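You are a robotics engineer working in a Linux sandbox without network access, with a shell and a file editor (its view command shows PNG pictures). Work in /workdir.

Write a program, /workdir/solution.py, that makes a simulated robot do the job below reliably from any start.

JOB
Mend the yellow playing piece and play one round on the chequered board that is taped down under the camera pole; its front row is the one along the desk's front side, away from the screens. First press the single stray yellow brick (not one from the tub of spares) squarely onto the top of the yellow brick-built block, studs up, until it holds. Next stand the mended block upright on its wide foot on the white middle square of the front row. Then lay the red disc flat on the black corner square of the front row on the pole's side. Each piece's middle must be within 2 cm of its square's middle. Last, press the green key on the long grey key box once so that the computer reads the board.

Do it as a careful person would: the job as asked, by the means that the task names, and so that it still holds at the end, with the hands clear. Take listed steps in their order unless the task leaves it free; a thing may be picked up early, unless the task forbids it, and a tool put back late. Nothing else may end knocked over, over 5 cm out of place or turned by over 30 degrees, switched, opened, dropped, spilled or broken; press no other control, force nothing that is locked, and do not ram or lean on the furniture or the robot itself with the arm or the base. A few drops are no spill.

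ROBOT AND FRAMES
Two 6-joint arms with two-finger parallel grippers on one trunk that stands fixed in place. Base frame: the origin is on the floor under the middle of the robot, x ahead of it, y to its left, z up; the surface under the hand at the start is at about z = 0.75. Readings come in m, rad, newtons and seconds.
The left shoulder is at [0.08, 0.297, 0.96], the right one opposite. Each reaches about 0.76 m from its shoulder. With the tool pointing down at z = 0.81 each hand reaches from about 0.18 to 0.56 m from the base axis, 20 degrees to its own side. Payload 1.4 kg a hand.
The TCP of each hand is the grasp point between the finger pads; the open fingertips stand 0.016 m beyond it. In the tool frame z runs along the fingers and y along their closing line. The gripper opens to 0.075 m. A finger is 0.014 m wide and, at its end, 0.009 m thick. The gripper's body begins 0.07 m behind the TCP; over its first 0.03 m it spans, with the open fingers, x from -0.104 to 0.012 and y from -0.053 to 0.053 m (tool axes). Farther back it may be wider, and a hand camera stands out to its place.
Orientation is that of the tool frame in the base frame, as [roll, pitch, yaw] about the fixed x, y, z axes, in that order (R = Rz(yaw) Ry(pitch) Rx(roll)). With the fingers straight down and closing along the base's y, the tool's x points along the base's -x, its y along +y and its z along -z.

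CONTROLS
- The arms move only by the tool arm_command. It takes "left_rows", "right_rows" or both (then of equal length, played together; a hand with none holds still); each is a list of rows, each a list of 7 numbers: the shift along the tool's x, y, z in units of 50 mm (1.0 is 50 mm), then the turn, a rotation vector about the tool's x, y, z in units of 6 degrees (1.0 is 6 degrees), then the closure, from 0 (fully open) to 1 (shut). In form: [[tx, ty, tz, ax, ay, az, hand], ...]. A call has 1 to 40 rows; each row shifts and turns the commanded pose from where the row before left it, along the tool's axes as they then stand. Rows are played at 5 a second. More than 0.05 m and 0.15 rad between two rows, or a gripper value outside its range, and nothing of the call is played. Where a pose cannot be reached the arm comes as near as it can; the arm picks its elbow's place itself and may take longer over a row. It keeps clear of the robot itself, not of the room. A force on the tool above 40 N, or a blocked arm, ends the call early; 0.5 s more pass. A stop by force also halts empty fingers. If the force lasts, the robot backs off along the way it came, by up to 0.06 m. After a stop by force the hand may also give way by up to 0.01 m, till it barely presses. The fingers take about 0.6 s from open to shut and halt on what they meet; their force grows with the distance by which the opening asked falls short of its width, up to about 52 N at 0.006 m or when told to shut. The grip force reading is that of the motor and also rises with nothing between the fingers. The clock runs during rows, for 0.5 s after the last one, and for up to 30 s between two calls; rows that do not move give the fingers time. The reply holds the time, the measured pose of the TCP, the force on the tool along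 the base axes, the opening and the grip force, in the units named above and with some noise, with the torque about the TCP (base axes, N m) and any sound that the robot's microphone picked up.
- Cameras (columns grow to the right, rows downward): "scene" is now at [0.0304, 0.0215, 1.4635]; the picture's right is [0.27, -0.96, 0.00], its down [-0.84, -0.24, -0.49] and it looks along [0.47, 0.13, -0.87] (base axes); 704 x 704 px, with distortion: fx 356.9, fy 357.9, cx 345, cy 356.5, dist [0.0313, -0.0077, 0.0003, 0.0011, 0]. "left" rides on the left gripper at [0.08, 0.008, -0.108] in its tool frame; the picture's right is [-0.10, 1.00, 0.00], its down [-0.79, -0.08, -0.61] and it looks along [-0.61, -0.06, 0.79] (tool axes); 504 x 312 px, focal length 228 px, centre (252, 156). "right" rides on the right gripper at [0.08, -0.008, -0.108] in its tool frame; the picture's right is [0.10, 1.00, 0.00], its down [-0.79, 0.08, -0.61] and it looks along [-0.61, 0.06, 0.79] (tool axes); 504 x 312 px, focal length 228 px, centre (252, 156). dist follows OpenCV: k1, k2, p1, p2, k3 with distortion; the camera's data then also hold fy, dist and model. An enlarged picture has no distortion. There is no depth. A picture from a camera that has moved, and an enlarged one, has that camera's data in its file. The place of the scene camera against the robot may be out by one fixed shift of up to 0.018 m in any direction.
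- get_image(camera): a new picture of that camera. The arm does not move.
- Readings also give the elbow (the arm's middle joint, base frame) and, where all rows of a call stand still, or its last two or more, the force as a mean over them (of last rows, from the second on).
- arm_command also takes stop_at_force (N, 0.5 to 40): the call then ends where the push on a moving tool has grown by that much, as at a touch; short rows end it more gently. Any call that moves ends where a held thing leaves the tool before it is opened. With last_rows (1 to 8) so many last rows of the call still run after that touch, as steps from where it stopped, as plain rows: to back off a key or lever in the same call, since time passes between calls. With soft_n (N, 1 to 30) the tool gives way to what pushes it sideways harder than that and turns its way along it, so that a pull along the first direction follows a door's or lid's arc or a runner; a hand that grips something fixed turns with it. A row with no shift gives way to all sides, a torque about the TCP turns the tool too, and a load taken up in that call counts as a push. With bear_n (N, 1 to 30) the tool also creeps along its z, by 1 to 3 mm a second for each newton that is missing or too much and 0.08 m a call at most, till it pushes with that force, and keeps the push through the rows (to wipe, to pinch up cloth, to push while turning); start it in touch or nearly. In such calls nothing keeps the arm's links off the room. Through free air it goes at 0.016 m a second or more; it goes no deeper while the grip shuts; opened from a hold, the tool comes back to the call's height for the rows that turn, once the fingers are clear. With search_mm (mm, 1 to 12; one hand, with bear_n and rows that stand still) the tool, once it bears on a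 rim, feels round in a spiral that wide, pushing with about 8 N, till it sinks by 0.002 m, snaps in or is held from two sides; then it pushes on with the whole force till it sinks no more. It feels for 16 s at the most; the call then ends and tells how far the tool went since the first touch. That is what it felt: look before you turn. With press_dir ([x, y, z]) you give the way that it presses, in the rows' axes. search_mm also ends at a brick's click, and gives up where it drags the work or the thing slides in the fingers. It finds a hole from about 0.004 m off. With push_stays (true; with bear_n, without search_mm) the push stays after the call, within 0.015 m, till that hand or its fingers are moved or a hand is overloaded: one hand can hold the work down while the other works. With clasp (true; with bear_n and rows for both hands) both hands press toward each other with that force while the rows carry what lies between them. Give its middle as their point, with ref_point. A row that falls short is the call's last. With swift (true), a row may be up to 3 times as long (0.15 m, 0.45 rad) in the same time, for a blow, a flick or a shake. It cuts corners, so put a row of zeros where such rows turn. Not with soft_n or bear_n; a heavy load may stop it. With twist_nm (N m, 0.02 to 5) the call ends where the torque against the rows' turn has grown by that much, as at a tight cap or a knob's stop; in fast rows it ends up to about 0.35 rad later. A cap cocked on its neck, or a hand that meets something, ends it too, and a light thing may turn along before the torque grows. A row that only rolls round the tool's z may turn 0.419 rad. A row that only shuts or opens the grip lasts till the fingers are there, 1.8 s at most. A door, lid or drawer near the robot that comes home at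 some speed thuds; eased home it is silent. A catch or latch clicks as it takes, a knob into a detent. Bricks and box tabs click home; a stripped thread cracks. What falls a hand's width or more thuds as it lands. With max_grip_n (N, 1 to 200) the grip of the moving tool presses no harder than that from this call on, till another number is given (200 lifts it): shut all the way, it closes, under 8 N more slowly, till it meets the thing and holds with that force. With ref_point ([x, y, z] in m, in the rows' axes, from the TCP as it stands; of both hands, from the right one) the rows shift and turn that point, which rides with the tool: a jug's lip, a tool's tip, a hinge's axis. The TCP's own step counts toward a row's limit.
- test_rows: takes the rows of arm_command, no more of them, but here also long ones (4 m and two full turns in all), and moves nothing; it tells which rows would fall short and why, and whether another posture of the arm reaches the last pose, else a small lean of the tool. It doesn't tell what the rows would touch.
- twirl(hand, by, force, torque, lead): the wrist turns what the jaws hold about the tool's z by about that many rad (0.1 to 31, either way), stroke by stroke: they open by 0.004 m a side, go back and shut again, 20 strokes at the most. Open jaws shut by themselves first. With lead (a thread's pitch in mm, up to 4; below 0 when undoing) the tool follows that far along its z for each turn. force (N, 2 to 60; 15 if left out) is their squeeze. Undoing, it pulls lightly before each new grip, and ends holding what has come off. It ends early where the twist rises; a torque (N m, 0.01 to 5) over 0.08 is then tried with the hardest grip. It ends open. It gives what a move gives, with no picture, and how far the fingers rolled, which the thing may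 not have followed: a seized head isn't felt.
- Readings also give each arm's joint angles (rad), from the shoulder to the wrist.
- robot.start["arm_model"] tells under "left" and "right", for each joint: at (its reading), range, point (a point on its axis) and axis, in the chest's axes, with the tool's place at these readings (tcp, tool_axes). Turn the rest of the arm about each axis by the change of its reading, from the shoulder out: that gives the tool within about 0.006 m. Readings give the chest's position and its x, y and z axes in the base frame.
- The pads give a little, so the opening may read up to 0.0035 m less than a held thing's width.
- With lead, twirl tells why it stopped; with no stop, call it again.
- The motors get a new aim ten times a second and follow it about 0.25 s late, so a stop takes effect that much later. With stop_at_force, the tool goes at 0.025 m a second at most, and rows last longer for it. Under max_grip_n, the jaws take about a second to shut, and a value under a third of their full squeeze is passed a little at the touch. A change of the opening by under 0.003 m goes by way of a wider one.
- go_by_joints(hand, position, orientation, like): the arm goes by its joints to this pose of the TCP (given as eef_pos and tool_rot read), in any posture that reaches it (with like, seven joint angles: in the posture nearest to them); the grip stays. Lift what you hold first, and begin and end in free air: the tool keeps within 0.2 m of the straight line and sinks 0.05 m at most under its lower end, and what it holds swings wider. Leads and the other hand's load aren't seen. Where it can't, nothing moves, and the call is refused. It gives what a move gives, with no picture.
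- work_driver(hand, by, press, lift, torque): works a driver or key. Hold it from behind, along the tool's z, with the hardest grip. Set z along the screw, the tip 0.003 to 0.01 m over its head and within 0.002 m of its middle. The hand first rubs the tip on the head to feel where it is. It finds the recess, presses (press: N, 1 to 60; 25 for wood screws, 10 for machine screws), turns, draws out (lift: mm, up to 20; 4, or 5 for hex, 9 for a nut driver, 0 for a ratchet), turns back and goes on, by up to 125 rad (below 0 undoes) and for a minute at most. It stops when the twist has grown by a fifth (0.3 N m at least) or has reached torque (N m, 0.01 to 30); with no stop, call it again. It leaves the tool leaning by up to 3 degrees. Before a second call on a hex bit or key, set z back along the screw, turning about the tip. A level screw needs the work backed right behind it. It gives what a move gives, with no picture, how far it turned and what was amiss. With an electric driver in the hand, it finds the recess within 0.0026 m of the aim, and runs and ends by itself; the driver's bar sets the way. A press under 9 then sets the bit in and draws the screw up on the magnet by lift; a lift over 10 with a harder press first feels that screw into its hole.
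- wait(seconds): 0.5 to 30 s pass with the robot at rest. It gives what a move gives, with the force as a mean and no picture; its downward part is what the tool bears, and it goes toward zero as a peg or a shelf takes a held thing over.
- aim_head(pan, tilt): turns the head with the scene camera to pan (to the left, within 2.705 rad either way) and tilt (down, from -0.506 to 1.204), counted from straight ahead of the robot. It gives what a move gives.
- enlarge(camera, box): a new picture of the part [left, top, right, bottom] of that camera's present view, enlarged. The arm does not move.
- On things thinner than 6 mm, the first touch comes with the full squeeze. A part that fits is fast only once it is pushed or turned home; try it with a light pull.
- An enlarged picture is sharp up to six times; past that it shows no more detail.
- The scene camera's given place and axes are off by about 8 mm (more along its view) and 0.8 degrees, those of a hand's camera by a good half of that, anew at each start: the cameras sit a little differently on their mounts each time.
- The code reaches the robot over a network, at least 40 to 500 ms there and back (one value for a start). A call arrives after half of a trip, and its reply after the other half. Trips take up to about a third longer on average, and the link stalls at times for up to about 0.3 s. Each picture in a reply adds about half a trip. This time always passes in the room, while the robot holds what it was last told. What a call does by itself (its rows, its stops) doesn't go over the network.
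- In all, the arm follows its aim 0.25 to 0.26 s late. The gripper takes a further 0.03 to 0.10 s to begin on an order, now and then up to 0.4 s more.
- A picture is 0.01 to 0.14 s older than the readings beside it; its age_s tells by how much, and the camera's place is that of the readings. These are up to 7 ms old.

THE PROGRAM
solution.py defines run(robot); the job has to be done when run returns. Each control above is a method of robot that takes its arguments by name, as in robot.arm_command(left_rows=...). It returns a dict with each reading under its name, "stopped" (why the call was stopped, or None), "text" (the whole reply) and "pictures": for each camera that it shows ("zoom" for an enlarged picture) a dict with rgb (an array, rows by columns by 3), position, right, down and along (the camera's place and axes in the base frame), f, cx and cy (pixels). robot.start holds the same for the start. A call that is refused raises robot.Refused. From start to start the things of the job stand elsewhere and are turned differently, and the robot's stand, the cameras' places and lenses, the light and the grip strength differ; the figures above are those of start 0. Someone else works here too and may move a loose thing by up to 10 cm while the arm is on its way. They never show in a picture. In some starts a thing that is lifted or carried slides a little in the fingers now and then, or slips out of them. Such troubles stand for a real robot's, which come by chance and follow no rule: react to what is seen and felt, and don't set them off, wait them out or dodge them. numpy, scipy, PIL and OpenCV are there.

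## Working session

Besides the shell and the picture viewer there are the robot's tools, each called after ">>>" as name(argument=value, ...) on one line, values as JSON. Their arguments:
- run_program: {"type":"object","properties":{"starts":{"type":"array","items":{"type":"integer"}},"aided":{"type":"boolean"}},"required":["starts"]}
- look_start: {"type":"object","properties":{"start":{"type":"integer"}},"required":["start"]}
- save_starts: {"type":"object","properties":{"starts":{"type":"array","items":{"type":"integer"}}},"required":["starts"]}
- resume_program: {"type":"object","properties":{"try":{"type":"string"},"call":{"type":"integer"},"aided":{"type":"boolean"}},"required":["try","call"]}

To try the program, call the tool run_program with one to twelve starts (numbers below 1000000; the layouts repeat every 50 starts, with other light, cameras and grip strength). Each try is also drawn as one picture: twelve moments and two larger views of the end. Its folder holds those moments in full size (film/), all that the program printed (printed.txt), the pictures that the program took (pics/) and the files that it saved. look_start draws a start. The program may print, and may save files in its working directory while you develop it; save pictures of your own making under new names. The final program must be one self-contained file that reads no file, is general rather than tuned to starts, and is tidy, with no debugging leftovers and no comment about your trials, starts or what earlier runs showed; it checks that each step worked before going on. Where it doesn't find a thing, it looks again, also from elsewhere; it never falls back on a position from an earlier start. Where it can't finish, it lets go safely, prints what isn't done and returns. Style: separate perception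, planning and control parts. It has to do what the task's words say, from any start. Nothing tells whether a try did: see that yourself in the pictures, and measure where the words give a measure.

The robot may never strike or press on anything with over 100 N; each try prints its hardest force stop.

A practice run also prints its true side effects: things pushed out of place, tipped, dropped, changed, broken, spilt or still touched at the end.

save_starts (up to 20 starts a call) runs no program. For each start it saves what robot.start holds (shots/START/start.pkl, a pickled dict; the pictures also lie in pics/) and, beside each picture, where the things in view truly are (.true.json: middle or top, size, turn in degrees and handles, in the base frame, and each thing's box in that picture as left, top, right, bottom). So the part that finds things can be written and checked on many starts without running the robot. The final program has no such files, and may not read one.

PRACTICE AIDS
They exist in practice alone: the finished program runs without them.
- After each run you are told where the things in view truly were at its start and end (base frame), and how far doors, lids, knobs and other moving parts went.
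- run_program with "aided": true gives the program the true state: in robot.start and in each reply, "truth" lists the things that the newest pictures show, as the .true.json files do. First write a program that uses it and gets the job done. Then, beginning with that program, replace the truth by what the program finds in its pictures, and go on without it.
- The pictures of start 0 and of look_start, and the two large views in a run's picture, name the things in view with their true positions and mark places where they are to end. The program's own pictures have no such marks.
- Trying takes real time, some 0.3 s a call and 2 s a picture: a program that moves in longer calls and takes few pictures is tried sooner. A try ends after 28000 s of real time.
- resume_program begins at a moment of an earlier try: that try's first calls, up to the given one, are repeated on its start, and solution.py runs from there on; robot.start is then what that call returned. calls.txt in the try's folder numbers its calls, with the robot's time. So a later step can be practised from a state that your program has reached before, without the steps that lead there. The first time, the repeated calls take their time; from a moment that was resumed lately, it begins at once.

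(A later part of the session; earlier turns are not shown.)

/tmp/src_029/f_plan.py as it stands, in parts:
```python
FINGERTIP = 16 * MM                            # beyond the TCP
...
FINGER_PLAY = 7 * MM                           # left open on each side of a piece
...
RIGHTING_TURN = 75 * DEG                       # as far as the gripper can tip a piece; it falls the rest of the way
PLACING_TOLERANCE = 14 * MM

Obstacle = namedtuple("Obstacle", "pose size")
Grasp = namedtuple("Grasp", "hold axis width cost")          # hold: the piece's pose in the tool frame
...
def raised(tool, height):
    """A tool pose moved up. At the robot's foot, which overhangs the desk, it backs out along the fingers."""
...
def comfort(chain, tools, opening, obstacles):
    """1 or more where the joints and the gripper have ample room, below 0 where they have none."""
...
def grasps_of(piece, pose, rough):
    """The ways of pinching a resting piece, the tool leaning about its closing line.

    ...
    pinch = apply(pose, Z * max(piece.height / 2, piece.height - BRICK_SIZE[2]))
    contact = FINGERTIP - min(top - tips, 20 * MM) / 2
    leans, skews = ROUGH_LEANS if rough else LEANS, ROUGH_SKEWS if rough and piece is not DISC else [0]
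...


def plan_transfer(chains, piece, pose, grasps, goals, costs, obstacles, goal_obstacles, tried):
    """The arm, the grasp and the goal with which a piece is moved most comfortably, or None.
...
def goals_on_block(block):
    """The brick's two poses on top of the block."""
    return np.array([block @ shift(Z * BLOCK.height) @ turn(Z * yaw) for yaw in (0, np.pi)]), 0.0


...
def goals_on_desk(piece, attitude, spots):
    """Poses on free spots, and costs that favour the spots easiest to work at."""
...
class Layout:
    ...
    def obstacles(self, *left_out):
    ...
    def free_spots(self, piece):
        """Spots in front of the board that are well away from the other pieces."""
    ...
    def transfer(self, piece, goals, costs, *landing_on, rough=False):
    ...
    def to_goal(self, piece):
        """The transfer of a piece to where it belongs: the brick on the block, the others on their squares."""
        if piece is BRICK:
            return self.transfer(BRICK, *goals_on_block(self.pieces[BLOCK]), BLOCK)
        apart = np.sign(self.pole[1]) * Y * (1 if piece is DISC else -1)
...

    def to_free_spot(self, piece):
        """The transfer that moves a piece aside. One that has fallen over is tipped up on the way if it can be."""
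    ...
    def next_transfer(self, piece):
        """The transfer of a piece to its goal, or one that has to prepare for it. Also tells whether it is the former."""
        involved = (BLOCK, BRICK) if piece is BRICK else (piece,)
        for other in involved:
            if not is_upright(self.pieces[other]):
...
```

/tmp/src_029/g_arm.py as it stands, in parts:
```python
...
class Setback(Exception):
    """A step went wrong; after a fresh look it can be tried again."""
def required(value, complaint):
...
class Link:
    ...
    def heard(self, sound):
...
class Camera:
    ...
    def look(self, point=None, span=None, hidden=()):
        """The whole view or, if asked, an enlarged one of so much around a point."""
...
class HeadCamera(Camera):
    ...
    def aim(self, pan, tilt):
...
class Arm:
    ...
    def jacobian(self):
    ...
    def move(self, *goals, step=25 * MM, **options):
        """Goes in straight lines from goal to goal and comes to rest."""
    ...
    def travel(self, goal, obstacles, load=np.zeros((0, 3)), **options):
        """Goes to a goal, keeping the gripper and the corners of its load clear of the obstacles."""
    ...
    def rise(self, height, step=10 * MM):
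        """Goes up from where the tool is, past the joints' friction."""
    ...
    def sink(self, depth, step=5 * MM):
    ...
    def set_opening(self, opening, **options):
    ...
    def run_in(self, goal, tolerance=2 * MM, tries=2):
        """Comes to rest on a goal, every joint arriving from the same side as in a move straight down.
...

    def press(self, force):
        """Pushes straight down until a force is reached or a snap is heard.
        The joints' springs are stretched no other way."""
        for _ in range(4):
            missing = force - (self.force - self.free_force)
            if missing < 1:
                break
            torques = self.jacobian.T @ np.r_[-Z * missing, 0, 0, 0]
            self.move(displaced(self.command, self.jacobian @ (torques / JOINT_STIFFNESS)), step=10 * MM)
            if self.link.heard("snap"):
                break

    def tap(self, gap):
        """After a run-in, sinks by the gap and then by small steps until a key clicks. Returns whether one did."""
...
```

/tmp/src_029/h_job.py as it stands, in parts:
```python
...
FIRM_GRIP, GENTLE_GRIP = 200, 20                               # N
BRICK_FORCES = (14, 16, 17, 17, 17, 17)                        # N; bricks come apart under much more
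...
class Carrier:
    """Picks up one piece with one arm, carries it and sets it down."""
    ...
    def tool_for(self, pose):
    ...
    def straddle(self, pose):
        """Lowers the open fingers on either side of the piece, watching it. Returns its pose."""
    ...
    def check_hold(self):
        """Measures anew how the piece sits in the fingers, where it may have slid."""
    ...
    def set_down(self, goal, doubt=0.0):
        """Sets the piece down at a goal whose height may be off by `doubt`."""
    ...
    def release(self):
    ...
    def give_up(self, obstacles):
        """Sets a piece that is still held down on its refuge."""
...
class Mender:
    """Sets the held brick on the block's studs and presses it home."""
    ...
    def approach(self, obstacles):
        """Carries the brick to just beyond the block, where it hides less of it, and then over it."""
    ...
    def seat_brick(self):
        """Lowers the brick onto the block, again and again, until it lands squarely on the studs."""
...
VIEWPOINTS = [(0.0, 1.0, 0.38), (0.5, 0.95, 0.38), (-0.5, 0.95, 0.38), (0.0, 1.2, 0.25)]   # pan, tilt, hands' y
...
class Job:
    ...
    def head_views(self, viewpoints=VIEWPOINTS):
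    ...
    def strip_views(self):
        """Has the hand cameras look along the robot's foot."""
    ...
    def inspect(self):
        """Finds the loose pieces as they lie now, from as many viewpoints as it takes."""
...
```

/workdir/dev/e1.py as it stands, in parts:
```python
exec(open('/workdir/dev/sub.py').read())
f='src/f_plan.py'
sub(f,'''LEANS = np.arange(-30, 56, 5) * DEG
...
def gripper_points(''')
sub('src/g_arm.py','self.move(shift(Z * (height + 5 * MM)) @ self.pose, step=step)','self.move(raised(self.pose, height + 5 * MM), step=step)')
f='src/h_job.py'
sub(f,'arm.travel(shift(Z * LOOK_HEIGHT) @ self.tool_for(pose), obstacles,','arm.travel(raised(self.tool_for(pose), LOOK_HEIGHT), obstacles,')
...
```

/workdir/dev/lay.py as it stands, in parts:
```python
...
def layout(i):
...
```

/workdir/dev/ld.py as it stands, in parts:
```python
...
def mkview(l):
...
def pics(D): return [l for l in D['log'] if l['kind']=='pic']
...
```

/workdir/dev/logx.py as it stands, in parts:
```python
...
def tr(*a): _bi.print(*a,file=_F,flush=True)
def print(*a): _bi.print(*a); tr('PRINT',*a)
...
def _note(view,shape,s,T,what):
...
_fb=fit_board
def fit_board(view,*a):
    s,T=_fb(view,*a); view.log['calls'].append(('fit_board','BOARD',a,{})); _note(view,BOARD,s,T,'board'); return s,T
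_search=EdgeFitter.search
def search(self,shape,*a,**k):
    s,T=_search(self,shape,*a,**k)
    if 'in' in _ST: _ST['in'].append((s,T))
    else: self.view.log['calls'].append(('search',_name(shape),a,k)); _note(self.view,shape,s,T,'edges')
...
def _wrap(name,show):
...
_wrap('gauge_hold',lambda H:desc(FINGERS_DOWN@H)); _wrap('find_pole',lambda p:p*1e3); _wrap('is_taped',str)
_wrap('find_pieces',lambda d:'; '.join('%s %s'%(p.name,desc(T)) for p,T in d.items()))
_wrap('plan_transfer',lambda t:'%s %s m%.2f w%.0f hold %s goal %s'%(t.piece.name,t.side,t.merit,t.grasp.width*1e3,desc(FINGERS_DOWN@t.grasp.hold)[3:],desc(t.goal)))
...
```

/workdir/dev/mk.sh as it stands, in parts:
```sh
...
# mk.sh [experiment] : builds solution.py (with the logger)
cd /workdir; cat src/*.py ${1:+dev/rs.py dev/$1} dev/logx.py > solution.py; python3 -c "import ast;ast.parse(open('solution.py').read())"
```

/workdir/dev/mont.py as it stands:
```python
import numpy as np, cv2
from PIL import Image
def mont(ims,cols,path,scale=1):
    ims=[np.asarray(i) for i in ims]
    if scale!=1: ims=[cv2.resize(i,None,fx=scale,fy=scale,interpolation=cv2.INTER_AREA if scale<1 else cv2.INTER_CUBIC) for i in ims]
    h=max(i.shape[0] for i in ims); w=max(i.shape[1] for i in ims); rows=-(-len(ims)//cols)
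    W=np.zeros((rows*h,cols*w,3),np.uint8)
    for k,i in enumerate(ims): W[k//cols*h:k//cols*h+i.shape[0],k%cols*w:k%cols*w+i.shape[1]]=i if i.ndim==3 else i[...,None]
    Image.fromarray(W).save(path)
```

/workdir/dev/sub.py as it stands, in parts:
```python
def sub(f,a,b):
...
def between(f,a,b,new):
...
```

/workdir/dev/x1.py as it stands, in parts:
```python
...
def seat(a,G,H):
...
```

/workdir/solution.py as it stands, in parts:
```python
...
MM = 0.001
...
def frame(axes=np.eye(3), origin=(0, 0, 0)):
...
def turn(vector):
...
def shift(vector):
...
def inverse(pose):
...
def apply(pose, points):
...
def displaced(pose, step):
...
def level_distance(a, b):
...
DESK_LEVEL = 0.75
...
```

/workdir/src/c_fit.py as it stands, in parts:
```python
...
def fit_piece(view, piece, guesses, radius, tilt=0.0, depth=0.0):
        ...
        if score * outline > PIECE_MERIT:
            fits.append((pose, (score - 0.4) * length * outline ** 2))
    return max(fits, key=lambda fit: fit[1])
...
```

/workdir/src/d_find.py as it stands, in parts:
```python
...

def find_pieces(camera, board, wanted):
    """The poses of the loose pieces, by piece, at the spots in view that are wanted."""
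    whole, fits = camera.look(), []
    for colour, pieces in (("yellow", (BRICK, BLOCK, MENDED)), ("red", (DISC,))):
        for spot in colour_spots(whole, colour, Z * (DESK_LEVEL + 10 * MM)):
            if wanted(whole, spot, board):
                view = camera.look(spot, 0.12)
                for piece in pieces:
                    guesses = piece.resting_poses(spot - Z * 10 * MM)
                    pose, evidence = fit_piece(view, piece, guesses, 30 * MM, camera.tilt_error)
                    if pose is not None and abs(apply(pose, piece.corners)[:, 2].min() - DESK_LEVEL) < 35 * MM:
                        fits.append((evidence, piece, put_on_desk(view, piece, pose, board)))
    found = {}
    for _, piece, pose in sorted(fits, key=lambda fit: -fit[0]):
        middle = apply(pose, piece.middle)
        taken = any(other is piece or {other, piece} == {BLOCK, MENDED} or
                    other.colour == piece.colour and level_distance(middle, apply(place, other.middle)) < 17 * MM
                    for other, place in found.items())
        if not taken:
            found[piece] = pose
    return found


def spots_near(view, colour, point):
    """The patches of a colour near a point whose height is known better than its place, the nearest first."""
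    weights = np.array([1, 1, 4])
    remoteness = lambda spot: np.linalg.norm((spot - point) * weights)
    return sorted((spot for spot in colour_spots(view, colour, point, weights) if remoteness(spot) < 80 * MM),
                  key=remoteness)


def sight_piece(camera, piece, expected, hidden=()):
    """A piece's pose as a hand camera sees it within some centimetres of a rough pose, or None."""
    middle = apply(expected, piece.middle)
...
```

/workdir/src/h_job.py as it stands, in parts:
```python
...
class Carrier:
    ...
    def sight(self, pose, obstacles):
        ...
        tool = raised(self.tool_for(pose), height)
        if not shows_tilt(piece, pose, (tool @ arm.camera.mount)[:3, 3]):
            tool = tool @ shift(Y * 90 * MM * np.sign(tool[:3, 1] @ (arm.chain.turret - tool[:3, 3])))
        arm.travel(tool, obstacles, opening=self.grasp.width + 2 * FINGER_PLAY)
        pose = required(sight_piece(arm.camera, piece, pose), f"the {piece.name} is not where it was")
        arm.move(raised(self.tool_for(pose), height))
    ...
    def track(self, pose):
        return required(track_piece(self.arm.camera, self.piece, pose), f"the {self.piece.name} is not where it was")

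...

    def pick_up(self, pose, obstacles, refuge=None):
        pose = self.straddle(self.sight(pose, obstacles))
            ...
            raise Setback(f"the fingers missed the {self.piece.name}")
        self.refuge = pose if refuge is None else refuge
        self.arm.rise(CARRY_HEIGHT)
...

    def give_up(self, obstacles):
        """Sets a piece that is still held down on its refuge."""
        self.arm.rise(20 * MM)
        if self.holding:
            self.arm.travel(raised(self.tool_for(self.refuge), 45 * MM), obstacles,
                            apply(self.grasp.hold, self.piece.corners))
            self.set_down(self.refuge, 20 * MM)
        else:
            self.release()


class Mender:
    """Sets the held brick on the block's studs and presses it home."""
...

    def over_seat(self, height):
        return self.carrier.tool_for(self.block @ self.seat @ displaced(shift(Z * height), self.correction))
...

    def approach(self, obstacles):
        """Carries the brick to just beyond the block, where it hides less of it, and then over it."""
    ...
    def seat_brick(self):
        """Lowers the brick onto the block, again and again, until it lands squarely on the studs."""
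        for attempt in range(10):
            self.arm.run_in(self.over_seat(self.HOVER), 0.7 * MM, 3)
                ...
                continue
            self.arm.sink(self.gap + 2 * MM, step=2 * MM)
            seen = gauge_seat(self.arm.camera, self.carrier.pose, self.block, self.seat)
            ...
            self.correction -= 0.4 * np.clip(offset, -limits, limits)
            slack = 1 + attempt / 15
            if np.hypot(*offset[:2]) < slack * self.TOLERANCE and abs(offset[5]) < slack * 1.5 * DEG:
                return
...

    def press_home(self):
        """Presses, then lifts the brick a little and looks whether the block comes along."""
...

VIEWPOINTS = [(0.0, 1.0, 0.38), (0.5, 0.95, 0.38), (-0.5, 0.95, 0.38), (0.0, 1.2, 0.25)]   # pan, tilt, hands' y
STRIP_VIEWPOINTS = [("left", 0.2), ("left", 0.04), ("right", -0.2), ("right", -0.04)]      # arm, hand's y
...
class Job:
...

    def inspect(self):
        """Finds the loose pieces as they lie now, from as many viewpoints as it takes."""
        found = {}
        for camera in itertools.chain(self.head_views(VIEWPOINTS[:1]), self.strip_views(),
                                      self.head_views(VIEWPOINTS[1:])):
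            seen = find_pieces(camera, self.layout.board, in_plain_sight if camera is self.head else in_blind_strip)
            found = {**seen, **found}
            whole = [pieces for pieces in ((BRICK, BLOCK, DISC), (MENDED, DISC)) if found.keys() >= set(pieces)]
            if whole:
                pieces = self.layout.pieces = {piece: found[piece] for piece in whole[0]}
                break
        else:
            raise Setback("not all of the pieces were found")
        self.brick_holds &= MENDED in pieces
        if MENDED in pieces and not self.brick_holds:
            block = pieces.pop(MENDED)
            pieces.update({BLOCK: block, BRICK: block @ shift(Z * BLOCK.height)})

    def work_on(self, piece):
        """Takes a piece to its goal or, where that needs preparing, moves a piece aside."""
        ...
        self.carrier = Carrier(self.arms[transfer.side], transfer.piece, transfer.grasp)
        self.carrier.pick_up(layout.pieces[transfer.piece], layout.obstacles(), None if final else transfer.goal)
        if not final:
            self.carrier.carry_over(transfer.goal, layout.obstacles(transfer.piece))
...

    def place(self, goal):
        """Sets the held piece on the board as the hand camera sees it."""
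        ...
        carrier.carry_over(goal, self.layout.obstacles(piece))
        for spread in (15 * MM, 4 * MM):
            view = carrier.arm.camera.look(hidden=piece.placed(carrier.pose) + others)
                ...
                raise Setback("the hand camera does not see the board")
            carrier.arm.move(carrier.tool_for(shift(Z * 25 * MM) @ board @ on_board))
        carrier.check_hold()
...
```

```bash
cd /workdir; cat > /tmp/e2.py <<'EOF'
exec(open('/workdir/dev/sub.py').read())
sub('src/c_fit.py','length * outline ** 2','length * outline ** 4')
between('src/d_find.py','def find_pieces(','def spots_near','''def find_pieces(camera, board, wanted):
    """Every way, as evidence, piece and pose, in which a loose piece fits a spot in view that is wanted."""
    whole, fits = camera.look(), []
    for colour, pieces in (("yellow", (BRICK, BLOCK, MENDED)), ("red", (DISC,))):
        for spot in colour_spots(whole, colour, Z * (DESK_LEVEL + 10 * MM)):
            if wanted(whole, spot, board):
                view = camera.look(spot, 0.12)
                for piece in pieces:
                    guesses = piece.resting_poses(spot - Z * 10 * MM)
                    pose, evidence = fit_piece(view, piece, guesses, 30 * MM, camera.tilt_error)
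                    if pose is not None and abs(apply(pose, piece.corners)[:, 2].min() - DESK_LEVEL) < 35 * MM:
                        fits.append((evidence, piece, put_on_desk(view, piece, pose, board)))
    return fits


def explain_fits(fits, priors):
    """The poses of the set of pieces that explains the fits best, or None if one of that set is missing.

    `priors` gives for each possible set the evidence that it has to begin with.
    """
    explanations = []
    for pieces, total in priors.items():
        found = {}
        for evidence, piece, pose in sorted(fits, key=lambda fit: -fit[0]):
            alike = [apply(found[other], other.middle) for other in found if other.colour == piece.colour]
            is_apart = all(level_distance(apply(pose, piece.middle), middle) > 17 * MM for middle in alike)
            if piece in pieces and piece not in found and is_apart:
                found[piece], total = pose, total + evidence
        explanations.append((total, found if len(found) == len(pieces) else None))
    return max(explanations, key=lambda explanation: explanation[0])[1]


''')
sub('src/f_plan.py','contact = FINGERTIP - min(top - tips, 20 * MM) / 2','contact = FINGERTIP - np.clip(top - tips, 12 * MM, 20 * MM) / 2')
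sub('src/f_plan.py','''PLACING_TOLERANCE = 14 * MM
''','''PLACING_TOLERANCE = 14 * MM
BRICK_SEAT = shift(Z * BLOCK.height)
''')
sub('src/f_plan.py','block @ shift(Z * BLOCK.height) @ turn(Z * yaw)','block @ BRICK_SEAT @ turn(Z * yaw)')
sub('src/f_plan.py','''        if piece is BRICK:
            return self.transfer(BRICK, *goals_on_block''','''        if piece is BRICK and MENDED in self.pieces:
            return self.off_the_stack()
        if piece is BRICK:
            return self.transfer(BRICK, *goals_on_block''')
sub('src/f_plan.py','''    def to_free_spot(self, piece):''','''    def off_the_stack(self):
        """The transfer to a free spot of a brick that is on the block already but may be loose."""
        brick = self.pieces[MENDED] @ BRICK_SEAT
        goals, costs = goals_on_desk(BRICK, frame(brick[:3, :3]), self.free_spots(BRICK))
        return plan_transfer(self.chains, BRICK, brick, grasps_of(BRICK, brick, False), goals, costs / 10,
                             self.obstacles(MENDED), self.obstacles(), self.tried[BRICK])

    def to_free_spot(self, piece):''')
sub('src/f_plan.py','''        """The transfer of a piece to its goal, or one that has to prepare for it. Also tells whether it is the former."""
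        involved = (BLOCK, BRICK) if piece is BRICK else (piece,)
''','''        """The transfer of a piece to its goal or one that has to prepare for it, and whether it is the former."""
        involved = [other for other in (BLOCK, BRICK, MENDED) if other in self.pieces] if piece is BRICK else [piece]
''')
between('src/g_arm.py','    def press(self, force):','    def tap(','''    def press(self, force):
        """Pushes straight down until a force is reached or a snap is heard.
        The joints' springs are stretched no other way."""
        for gain in (1, 0.7, 0.7, 0.7, 0.7):
            missing = force - (self.force - self.free_force)
            if missing < 1.5:
                break
            torques = self.jacobian.T @ np.r_[-Z * missing * gain, 0, 0, 0]
            self.move(displaced(self.command, self.jacobian @ (torques / JOINT_STIFFNESS)), step=10 * MM)
            if self.link.heard("snap"):
                break

''')
h='src/h_job.py'
sub(h,'''        if not shows_tilt(piece, pose, (tool @ arm.camera.mount)[:3, 3]):
            tool = tool @ shift(Y * 90 * MM * np.sign(tool[:3, 1] @ (arm.chain.turret - tool[:3, 3])))
        arm.travel(tool, obstacles, opening=self.grasp.width + 2 * FINGER_PLAY)
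''','''        opening = self.grasp.width + 2 * FINGER_PLAY
        if not shows_tilt(piece, pose, (tool @ arm.camera.mount)[:3, 3]):
            beside = np.array([tool @ shift(Y * 90 * MM * side) for side in (-1, 1)])
            tool = beside[comfort(arm.chain, beside, opening, obstacles).argmax()]
        arm.travel(tool, obstacles, opening=opening)
''')
sub(h,'track_piece(self.arm.camera, self.piece, pose), f"the {self.piece.name} is not where it was")','track_piece(self.arm.camera, self.piece, [pose]), f"the {self.piece.name} is not where it was")')
between(h,'    def pick_up(','        self.refuge = pose if','''    def grip(self, pose, obstacles, force):
        """Shuts the fingers on the piece and returns its pose."""
        pose = self.straddle(self.sight(pose, obstacles))
        self.arm.set_opening(0, max_grip_n=force)
        if abs(self.arm.opening - self.grasp.width) > 5 * MM:
            raise Setback(f"the fingers missed the {self.piece.name}")
        return pose

    def pick_up(self, pose, obstacles, refuge=None):
        pose = self.grip(pose, obstacles, FIRM_GRIP if self.piece is BRICK else GENTLE_GRIP)
''')
between(h,'    def give_up(','class Mender','''    def give_up(self, obstacles):
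        """Sets a piece that is still held down on its refuge. The brick may have the block hanging from it."""
        self.arm.rise(20 * MM)
        if self.holding:
            self.arm.travel(raised(self.tool_for(self.refuge), 55 * MM), obstacles,
                            apply(self.grasp.hold, self.piece.corners))
            self.set_down(self.refuge, BLOCK.height + 5 * MM)
        else:
            self.release()


''')
between(h,'    def over_seat(','    def approach(','''    def aim(self, height):
        """Where the brick should be at a height over its seat."""
        return self.block @ self.seat @ displaced(shift(Z * height), self.correction)

    def over_seat(self, height):
        return self.carrier.tool_for(self.aim(height))

    def track_block(self, *other_guesses):
        """Finds the block anew."""
        seen = track_piece(self.arm.camera, BLOCK, [self.block, *other_guesses], BRICK.placed(self.carrier.pose))
        sight = apply(required(seen, "the block is not where it was"), Z * BLOCK.height) - self.arm.camera.pose[:3, 3]
        self.block = shift(sight * self.SIGHT_BIAS / max(-sight[2], 0.4 * np.linalg.norm(sight))) @ seen

''')
between(h,'        for attempt in range(10):','            self.arm.sink(self.gap','''        for slack in np.linspace(1, 1.7, 12):
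            self.arm.run_in(self.over_seat(self.HOVER), 0.7 * MM, 3)
            self.track_block()
            if level_distance(self.aim(self.gap)[:3, 3], self.carrier.pose[:3, 3]) > slack * 1.2 * MM:
                continue
''')
sub(h,'''            slack = 1 + attempt / 15
''','')
between(h,'    def press_home(','VIEWPOINTS = ','''    def holds(self):
        """Lifts the brick a little and looks whether the block comes along. If so, sets the two down."""
        standing = self.block
        self.arm.rise(13 * MM, step=5 * MM)
        self.carrier.check_hold()
        self.track_block(self.carrier.pose @ inverse(self.seat))
        if self.gap > 3.5 * MM:
            return False
        self.carrier.set_down(standing @ self.seat)
        return True

    def press_home(self):
        """Seats the brick and presses it, harder each time, until it holds."""
        for force in BRICK_FORCES:
            self.seat_brick()
            seated = self.arm.command
            self.arm.press(force)
            self.arm.move(seated, step=10 * MM)
            if self.holds():
                return
        raise Setback("the brick does not hold")


''')
between(h,'    def inspect(','    def work_on','''    def inspect(self):
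        """Finds the loose pieces as they lie now, from as many viewpoints as it takes."""
        priors, fits = {(BRICK, BLOCK, DISC): 0}, []
        if self.layout.tried[BRICK]:
            priors[MENDED, DISC] = 50 if self.brick_holds else -10
        for camera in itertools.chain(self.head_views(VIEWPOINTS[:1]), self.strip_views(),
                                      self.head_views(VIEWPOINTS[1:])):
            fits += find_pieces(camera, self.layout.board, in_plain_sight if camera is self.head else in_blind_strip)
            pieces = explain_fits(fits, priors)
            if pieces is not None:
                self.layout.pieces = pieces
                self.brick_holds &= MENDED in pieces
                return
        raise Setback("not all of the pieces were found")

''')
sub(h,'''        self.carrier.pick_up(layout.pieces[transfer.piece], layout.obstacles(), None if final else transfer.goal)
''','''        if transfer.piece not in layout.pieces:
            return self.prove_stack(transfer)
        self.carrier.pick_up(layout.pieces[transfer.piece], layout.obstacles(), None if final else transfer.goal)
''')
sub(h,'''    def place(self, goal):''','''    def prove_stack(self, transfer):
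        """Takes hold of the brick where it is on the block, and presses it home unless it holds already."""
        grasp = transfer.grasp._replace(hold=transfer.grasp.hold @ inverse(BRICK_SEAT))
        stack = Carrier(self.carrier.arm, MENDED, grasp)
        block = stack.grip(self.layout.pieces[MENDED], self.layout.obstacles(), FIRM_GRIP)
        self.carrier.refuge = transfer.goal
        mender = Mender(self.carrier, block, BRICK_SEAT)
        if not mender.holds():
            mender.press_home()
        self.brick_holds = True

    def place(self, goal):''')
between(h,'        for spread in (15 * MM, 4 * MM):','            carrier.arm.move(carrier.tool_for(shift(Z * 25','''        for spreads in ((15, 20, 25, 30, 30), (6, 15)):
            view = carrier.arm.camera.look(hidden=piece.placed(carrier.pose) + others)
            board = required(fit_board(view, board, np.array(spreads) * MM), "the hand camera does not see the board")
''')
l='dev/logx.py'
between(l,'def fit_board(view,*a):','_search=','''def fit_board(view,*a):
    T=_fb(view,*a); view.log['calls'].append(('fit_board','BOARD',a,{}))
    if T is None: tr(' p%d board NONE'%view.log['i'])
    else: _note(view,BOARD,EdgeFitter(view).score(BOARD,T),T,'board')
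    return T
''')
sub(l,"_wrap('find_pieces',","_wrap('explain_fits',")
EOF
python3 /tmp/e2.py && dev/mk.sh && python3 -m pyflakes solution.py 2>/dev/null | head; grep -n "brick_holds" src/h_job.py
```

```text
205:        self.brick_holds = self.key_pressed = False
246:            priors[MENDED, DISC] = 50 if self.brick_holds else -10
253:                self.brick_holds &= MENDED in pieces
281:        self.brick_holds = True
292:        self.brick_holds = True
332:        steps = [("press the brick onto the block", lambda: self.work_on(BRICK), self.brick_holds),
```

```bash
cd /workdir; cat > dev/t21.py <<'EOF'
exec(open('/workdir/dev/ld.py').read())
def one(d):
    out=[]
    for l in pics(pickle.load(open(d+'/log.pkl','rb'))):
        if l['tag']=='find_taped_board' and l['calls']:
            g=l['calls'][0][2][0]; s,T=l['fits'][0][:2]; v=mkview(l); B=fit_board(v,g,(15*MM,20*MM))
            out.append('%s %.2f %s'%(d[5:],s,None if B is None else '%.1f'%(1e3*np.linalg.norm(B[:3,3]-T[:3,3]))))
    return out
from multiprocessing import Pool
with Pool(2) as p: R=p.map(one,sorted(glob.glob('runs/02[5679]_*')),1)
print('; '.join(x[4:] for o in R for x in o))
EOF
python3 dev/t21.py; time python3 dev/t5.py
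```

```text
start11 0.91 0.0; start13 0.93 0.0; start2 0.92 0.0; start23 0.92 0.0; start34 0.93 0.0; start5 0.93 0.0; start6 0.93 0.0; start7 0.92 0.0; start10 0.92 0.0; start12 0.93 0.0; start14 0.92 0.0; start15 0.93 0.0; start19 0.92 0.0; start24 0.92 0.0; start27 0.92 0.0; start30 0.92 0.0; start34 0.93 0.0; start38 0.92 0.0; start8 0.92 0.0; start9 0.92 0.0; start16 0.92 0.0; start17 0.92 0.0; start18 0.92 0.0; start19 0.92 0.0; start27 0.92 0.0; start34 0.93 0.0; start51 0.92 0.0; start52 0.92 0.0; start57 0.92 0.0; start63 0.92 0.0; start20 0.92 0.0; start21 0.93 0.0; start22 0.93 0.0; start25 0.92 0.0; start26 0.93 0.0; start27 0.92 0.0; start28 0.93 0.0; start29 0.92 0.0; start31 0.92 0.0; start32 0.91 0.1; start33 0.92 0.0; start51 0.92 0.0
 0 | br l1.19 w16 l0 | me l1.19 w16 l0 | di l1.11 w49 l20 t3
 1 | br l1.19 w16 l0 | me l1.19 w16 l0 | (0.47) di r0.61 w49 l-30 > di l1.11 w49 l20 t20
 2 | (None) bl l0.54 w32 l-30 > br l1.19 w32 l0 | me l1.11 w16 l20 | di l1.08 w49 l25 t12
 3 | br l1.18 w16 l0 | me l1.16 w16 l-5 | di l1.03 w49 l40 t3
 4 | br l1.19 w16 l0 | me l1.08 w16 l25 | di l1.02 w49 l40 t4
 5 | br l1.14 w16 l-5 | me l1.07 w32 l30 | di r0.95 w49 l45 t4
 6 | br l1.07 w16 l25 | me l1.06 w32 l35 | di r1.03 w49 l40 t4
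 7 | br l1.12 w16 l15 | me l1.17 w16 l0 | (-0.09) di r0.61 w49 l-30 > di l1.12 w49 l-10 t18
 8 | br l1.18 w16 l0 | me l1.09 w32 l25 | di r1.03 w49 l40 t5
 9 | br l1.18 w16 l0 | me l1.09 w16 l25 | di r1.05 w49 l35 t3
10 | br l1.15 w32 l-10 | me l1.06 w16 l35 | di r1.06 w49 l35 t3
11 | br l1.10 w32 l20 | me r0.52 w16 l50 | di r0.98 w49 l40 t6
12 | br l1.19 w16 l0 | me l1.15 w32 l-5 | di r1.10 w49 l20 t4
13 | br l1.15 w32 l-10 | me r1.00 w16 l50 | (0.28) di r0.58 w49 l-30 > di l1.07 w49 l30 t14
14 | br l1.17 w16 l0 | me l1.11 w32 l20 | di l1.08 w49 l25 t3
15 | br l1.14 w16 l10 | me l1.11 w16 l20 | di r1.05 w49 l35 t4
16 | br l1.16 w32 l-5 | me l1.13 w32 l-10 | di l1.09 w49 l20 t5
17 | br l1.15 w16 l-10 | me l1.04 w32 l40 | di l1.08 w49 l25 t4
18 | br l1.19 w32 l0 | me l1.08 w16 l30 | di r0.95 w49 l45 t3
19 | br l1.16 w16 l0 | me l1.02 w16 l20 | (0.29) di r0.58 w49 l-30 > di r1.06 w49 l35 t11
20 | br l1.16 w16 l5 | me l1.15 w32 l-5 | di r1.09 w49 l20 t3
21 | br l1.19 w16 l0 | me l1.08 w16 l30 | di r0.95 w49 l45 t3
22 | br l1.17 w32 l0 | me r1.00 w32 l45 | di r1.05 w49 l35 t5
23 | br l1.19 w16 l0 | me l1.03 w16 l40 | di l0.68 w49 l40 t19
24 | br l1.10 w32 l20 | me l0.38 w32 l50 | di r0.98 w49 l40 t5
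25 | br l1.19 w32 l0 | me l1.07 w32 l30 | di r0.95 w49 l45 t3
26 | br l1.16 w16 l5 | me l1.09 w32 l25 | di l0.83 w49 l25 t3
27 | br l0.84 w32 l-10 | me l1.15 w16 l-5 | di l1.11 w49 l20 t4
28 | br l1.18 w16 l0 | me l1.11 w32 l20 | di l1.08 w49 l25 t4
29 | br l1.20 w32 l0 | me l1.16 w32 l-5 | di l1.10 w49 l20 t5
30 | br l1.16 w32 l-5 | me r1.02 w32 l45 | di r1.05 w49 l35 t5
31 | br l1.19 w16 l0 | me l1.09 w32 l25 | di l0.85 w49 l25 t4
32 | br l1.10 w32 l20 | me r0.52 w32 l50 | di r0.99 w49 l40 t5
33 | br l1.17 w32 l-5 | me l1.15 w16 l-5 | di l1.11 w49 l20 t3
34 | (None) bl l-0.15 w32 l-30 > br l1.19 w16 l0 | me l1.16 w32 l-5 | di l1.11 w49 l20 t10
35 | br l1.16 w16 l5 | me l1.11 w32 l20 | di l1.07 w49 l25 t3
36 | br l1.19 w16 l0 | me l1.19 w32 l0 | di l1.09 w49 l20 t4
37 | br l1.18 w16 l0 | me l1.07 w32 l30 | di r0.95 w49 l45 t3
38 | br l1.15 w32 l-10 | me l1.03 w16 l40 | di r1.03 w49 l40 t2
39 | br l1.19 w16 l0 | me l1.08 w16 l30 | di r0.95 w49 l45 t3
real	1m58.373s
user	3m48.316s
sys	0m1.385s
```

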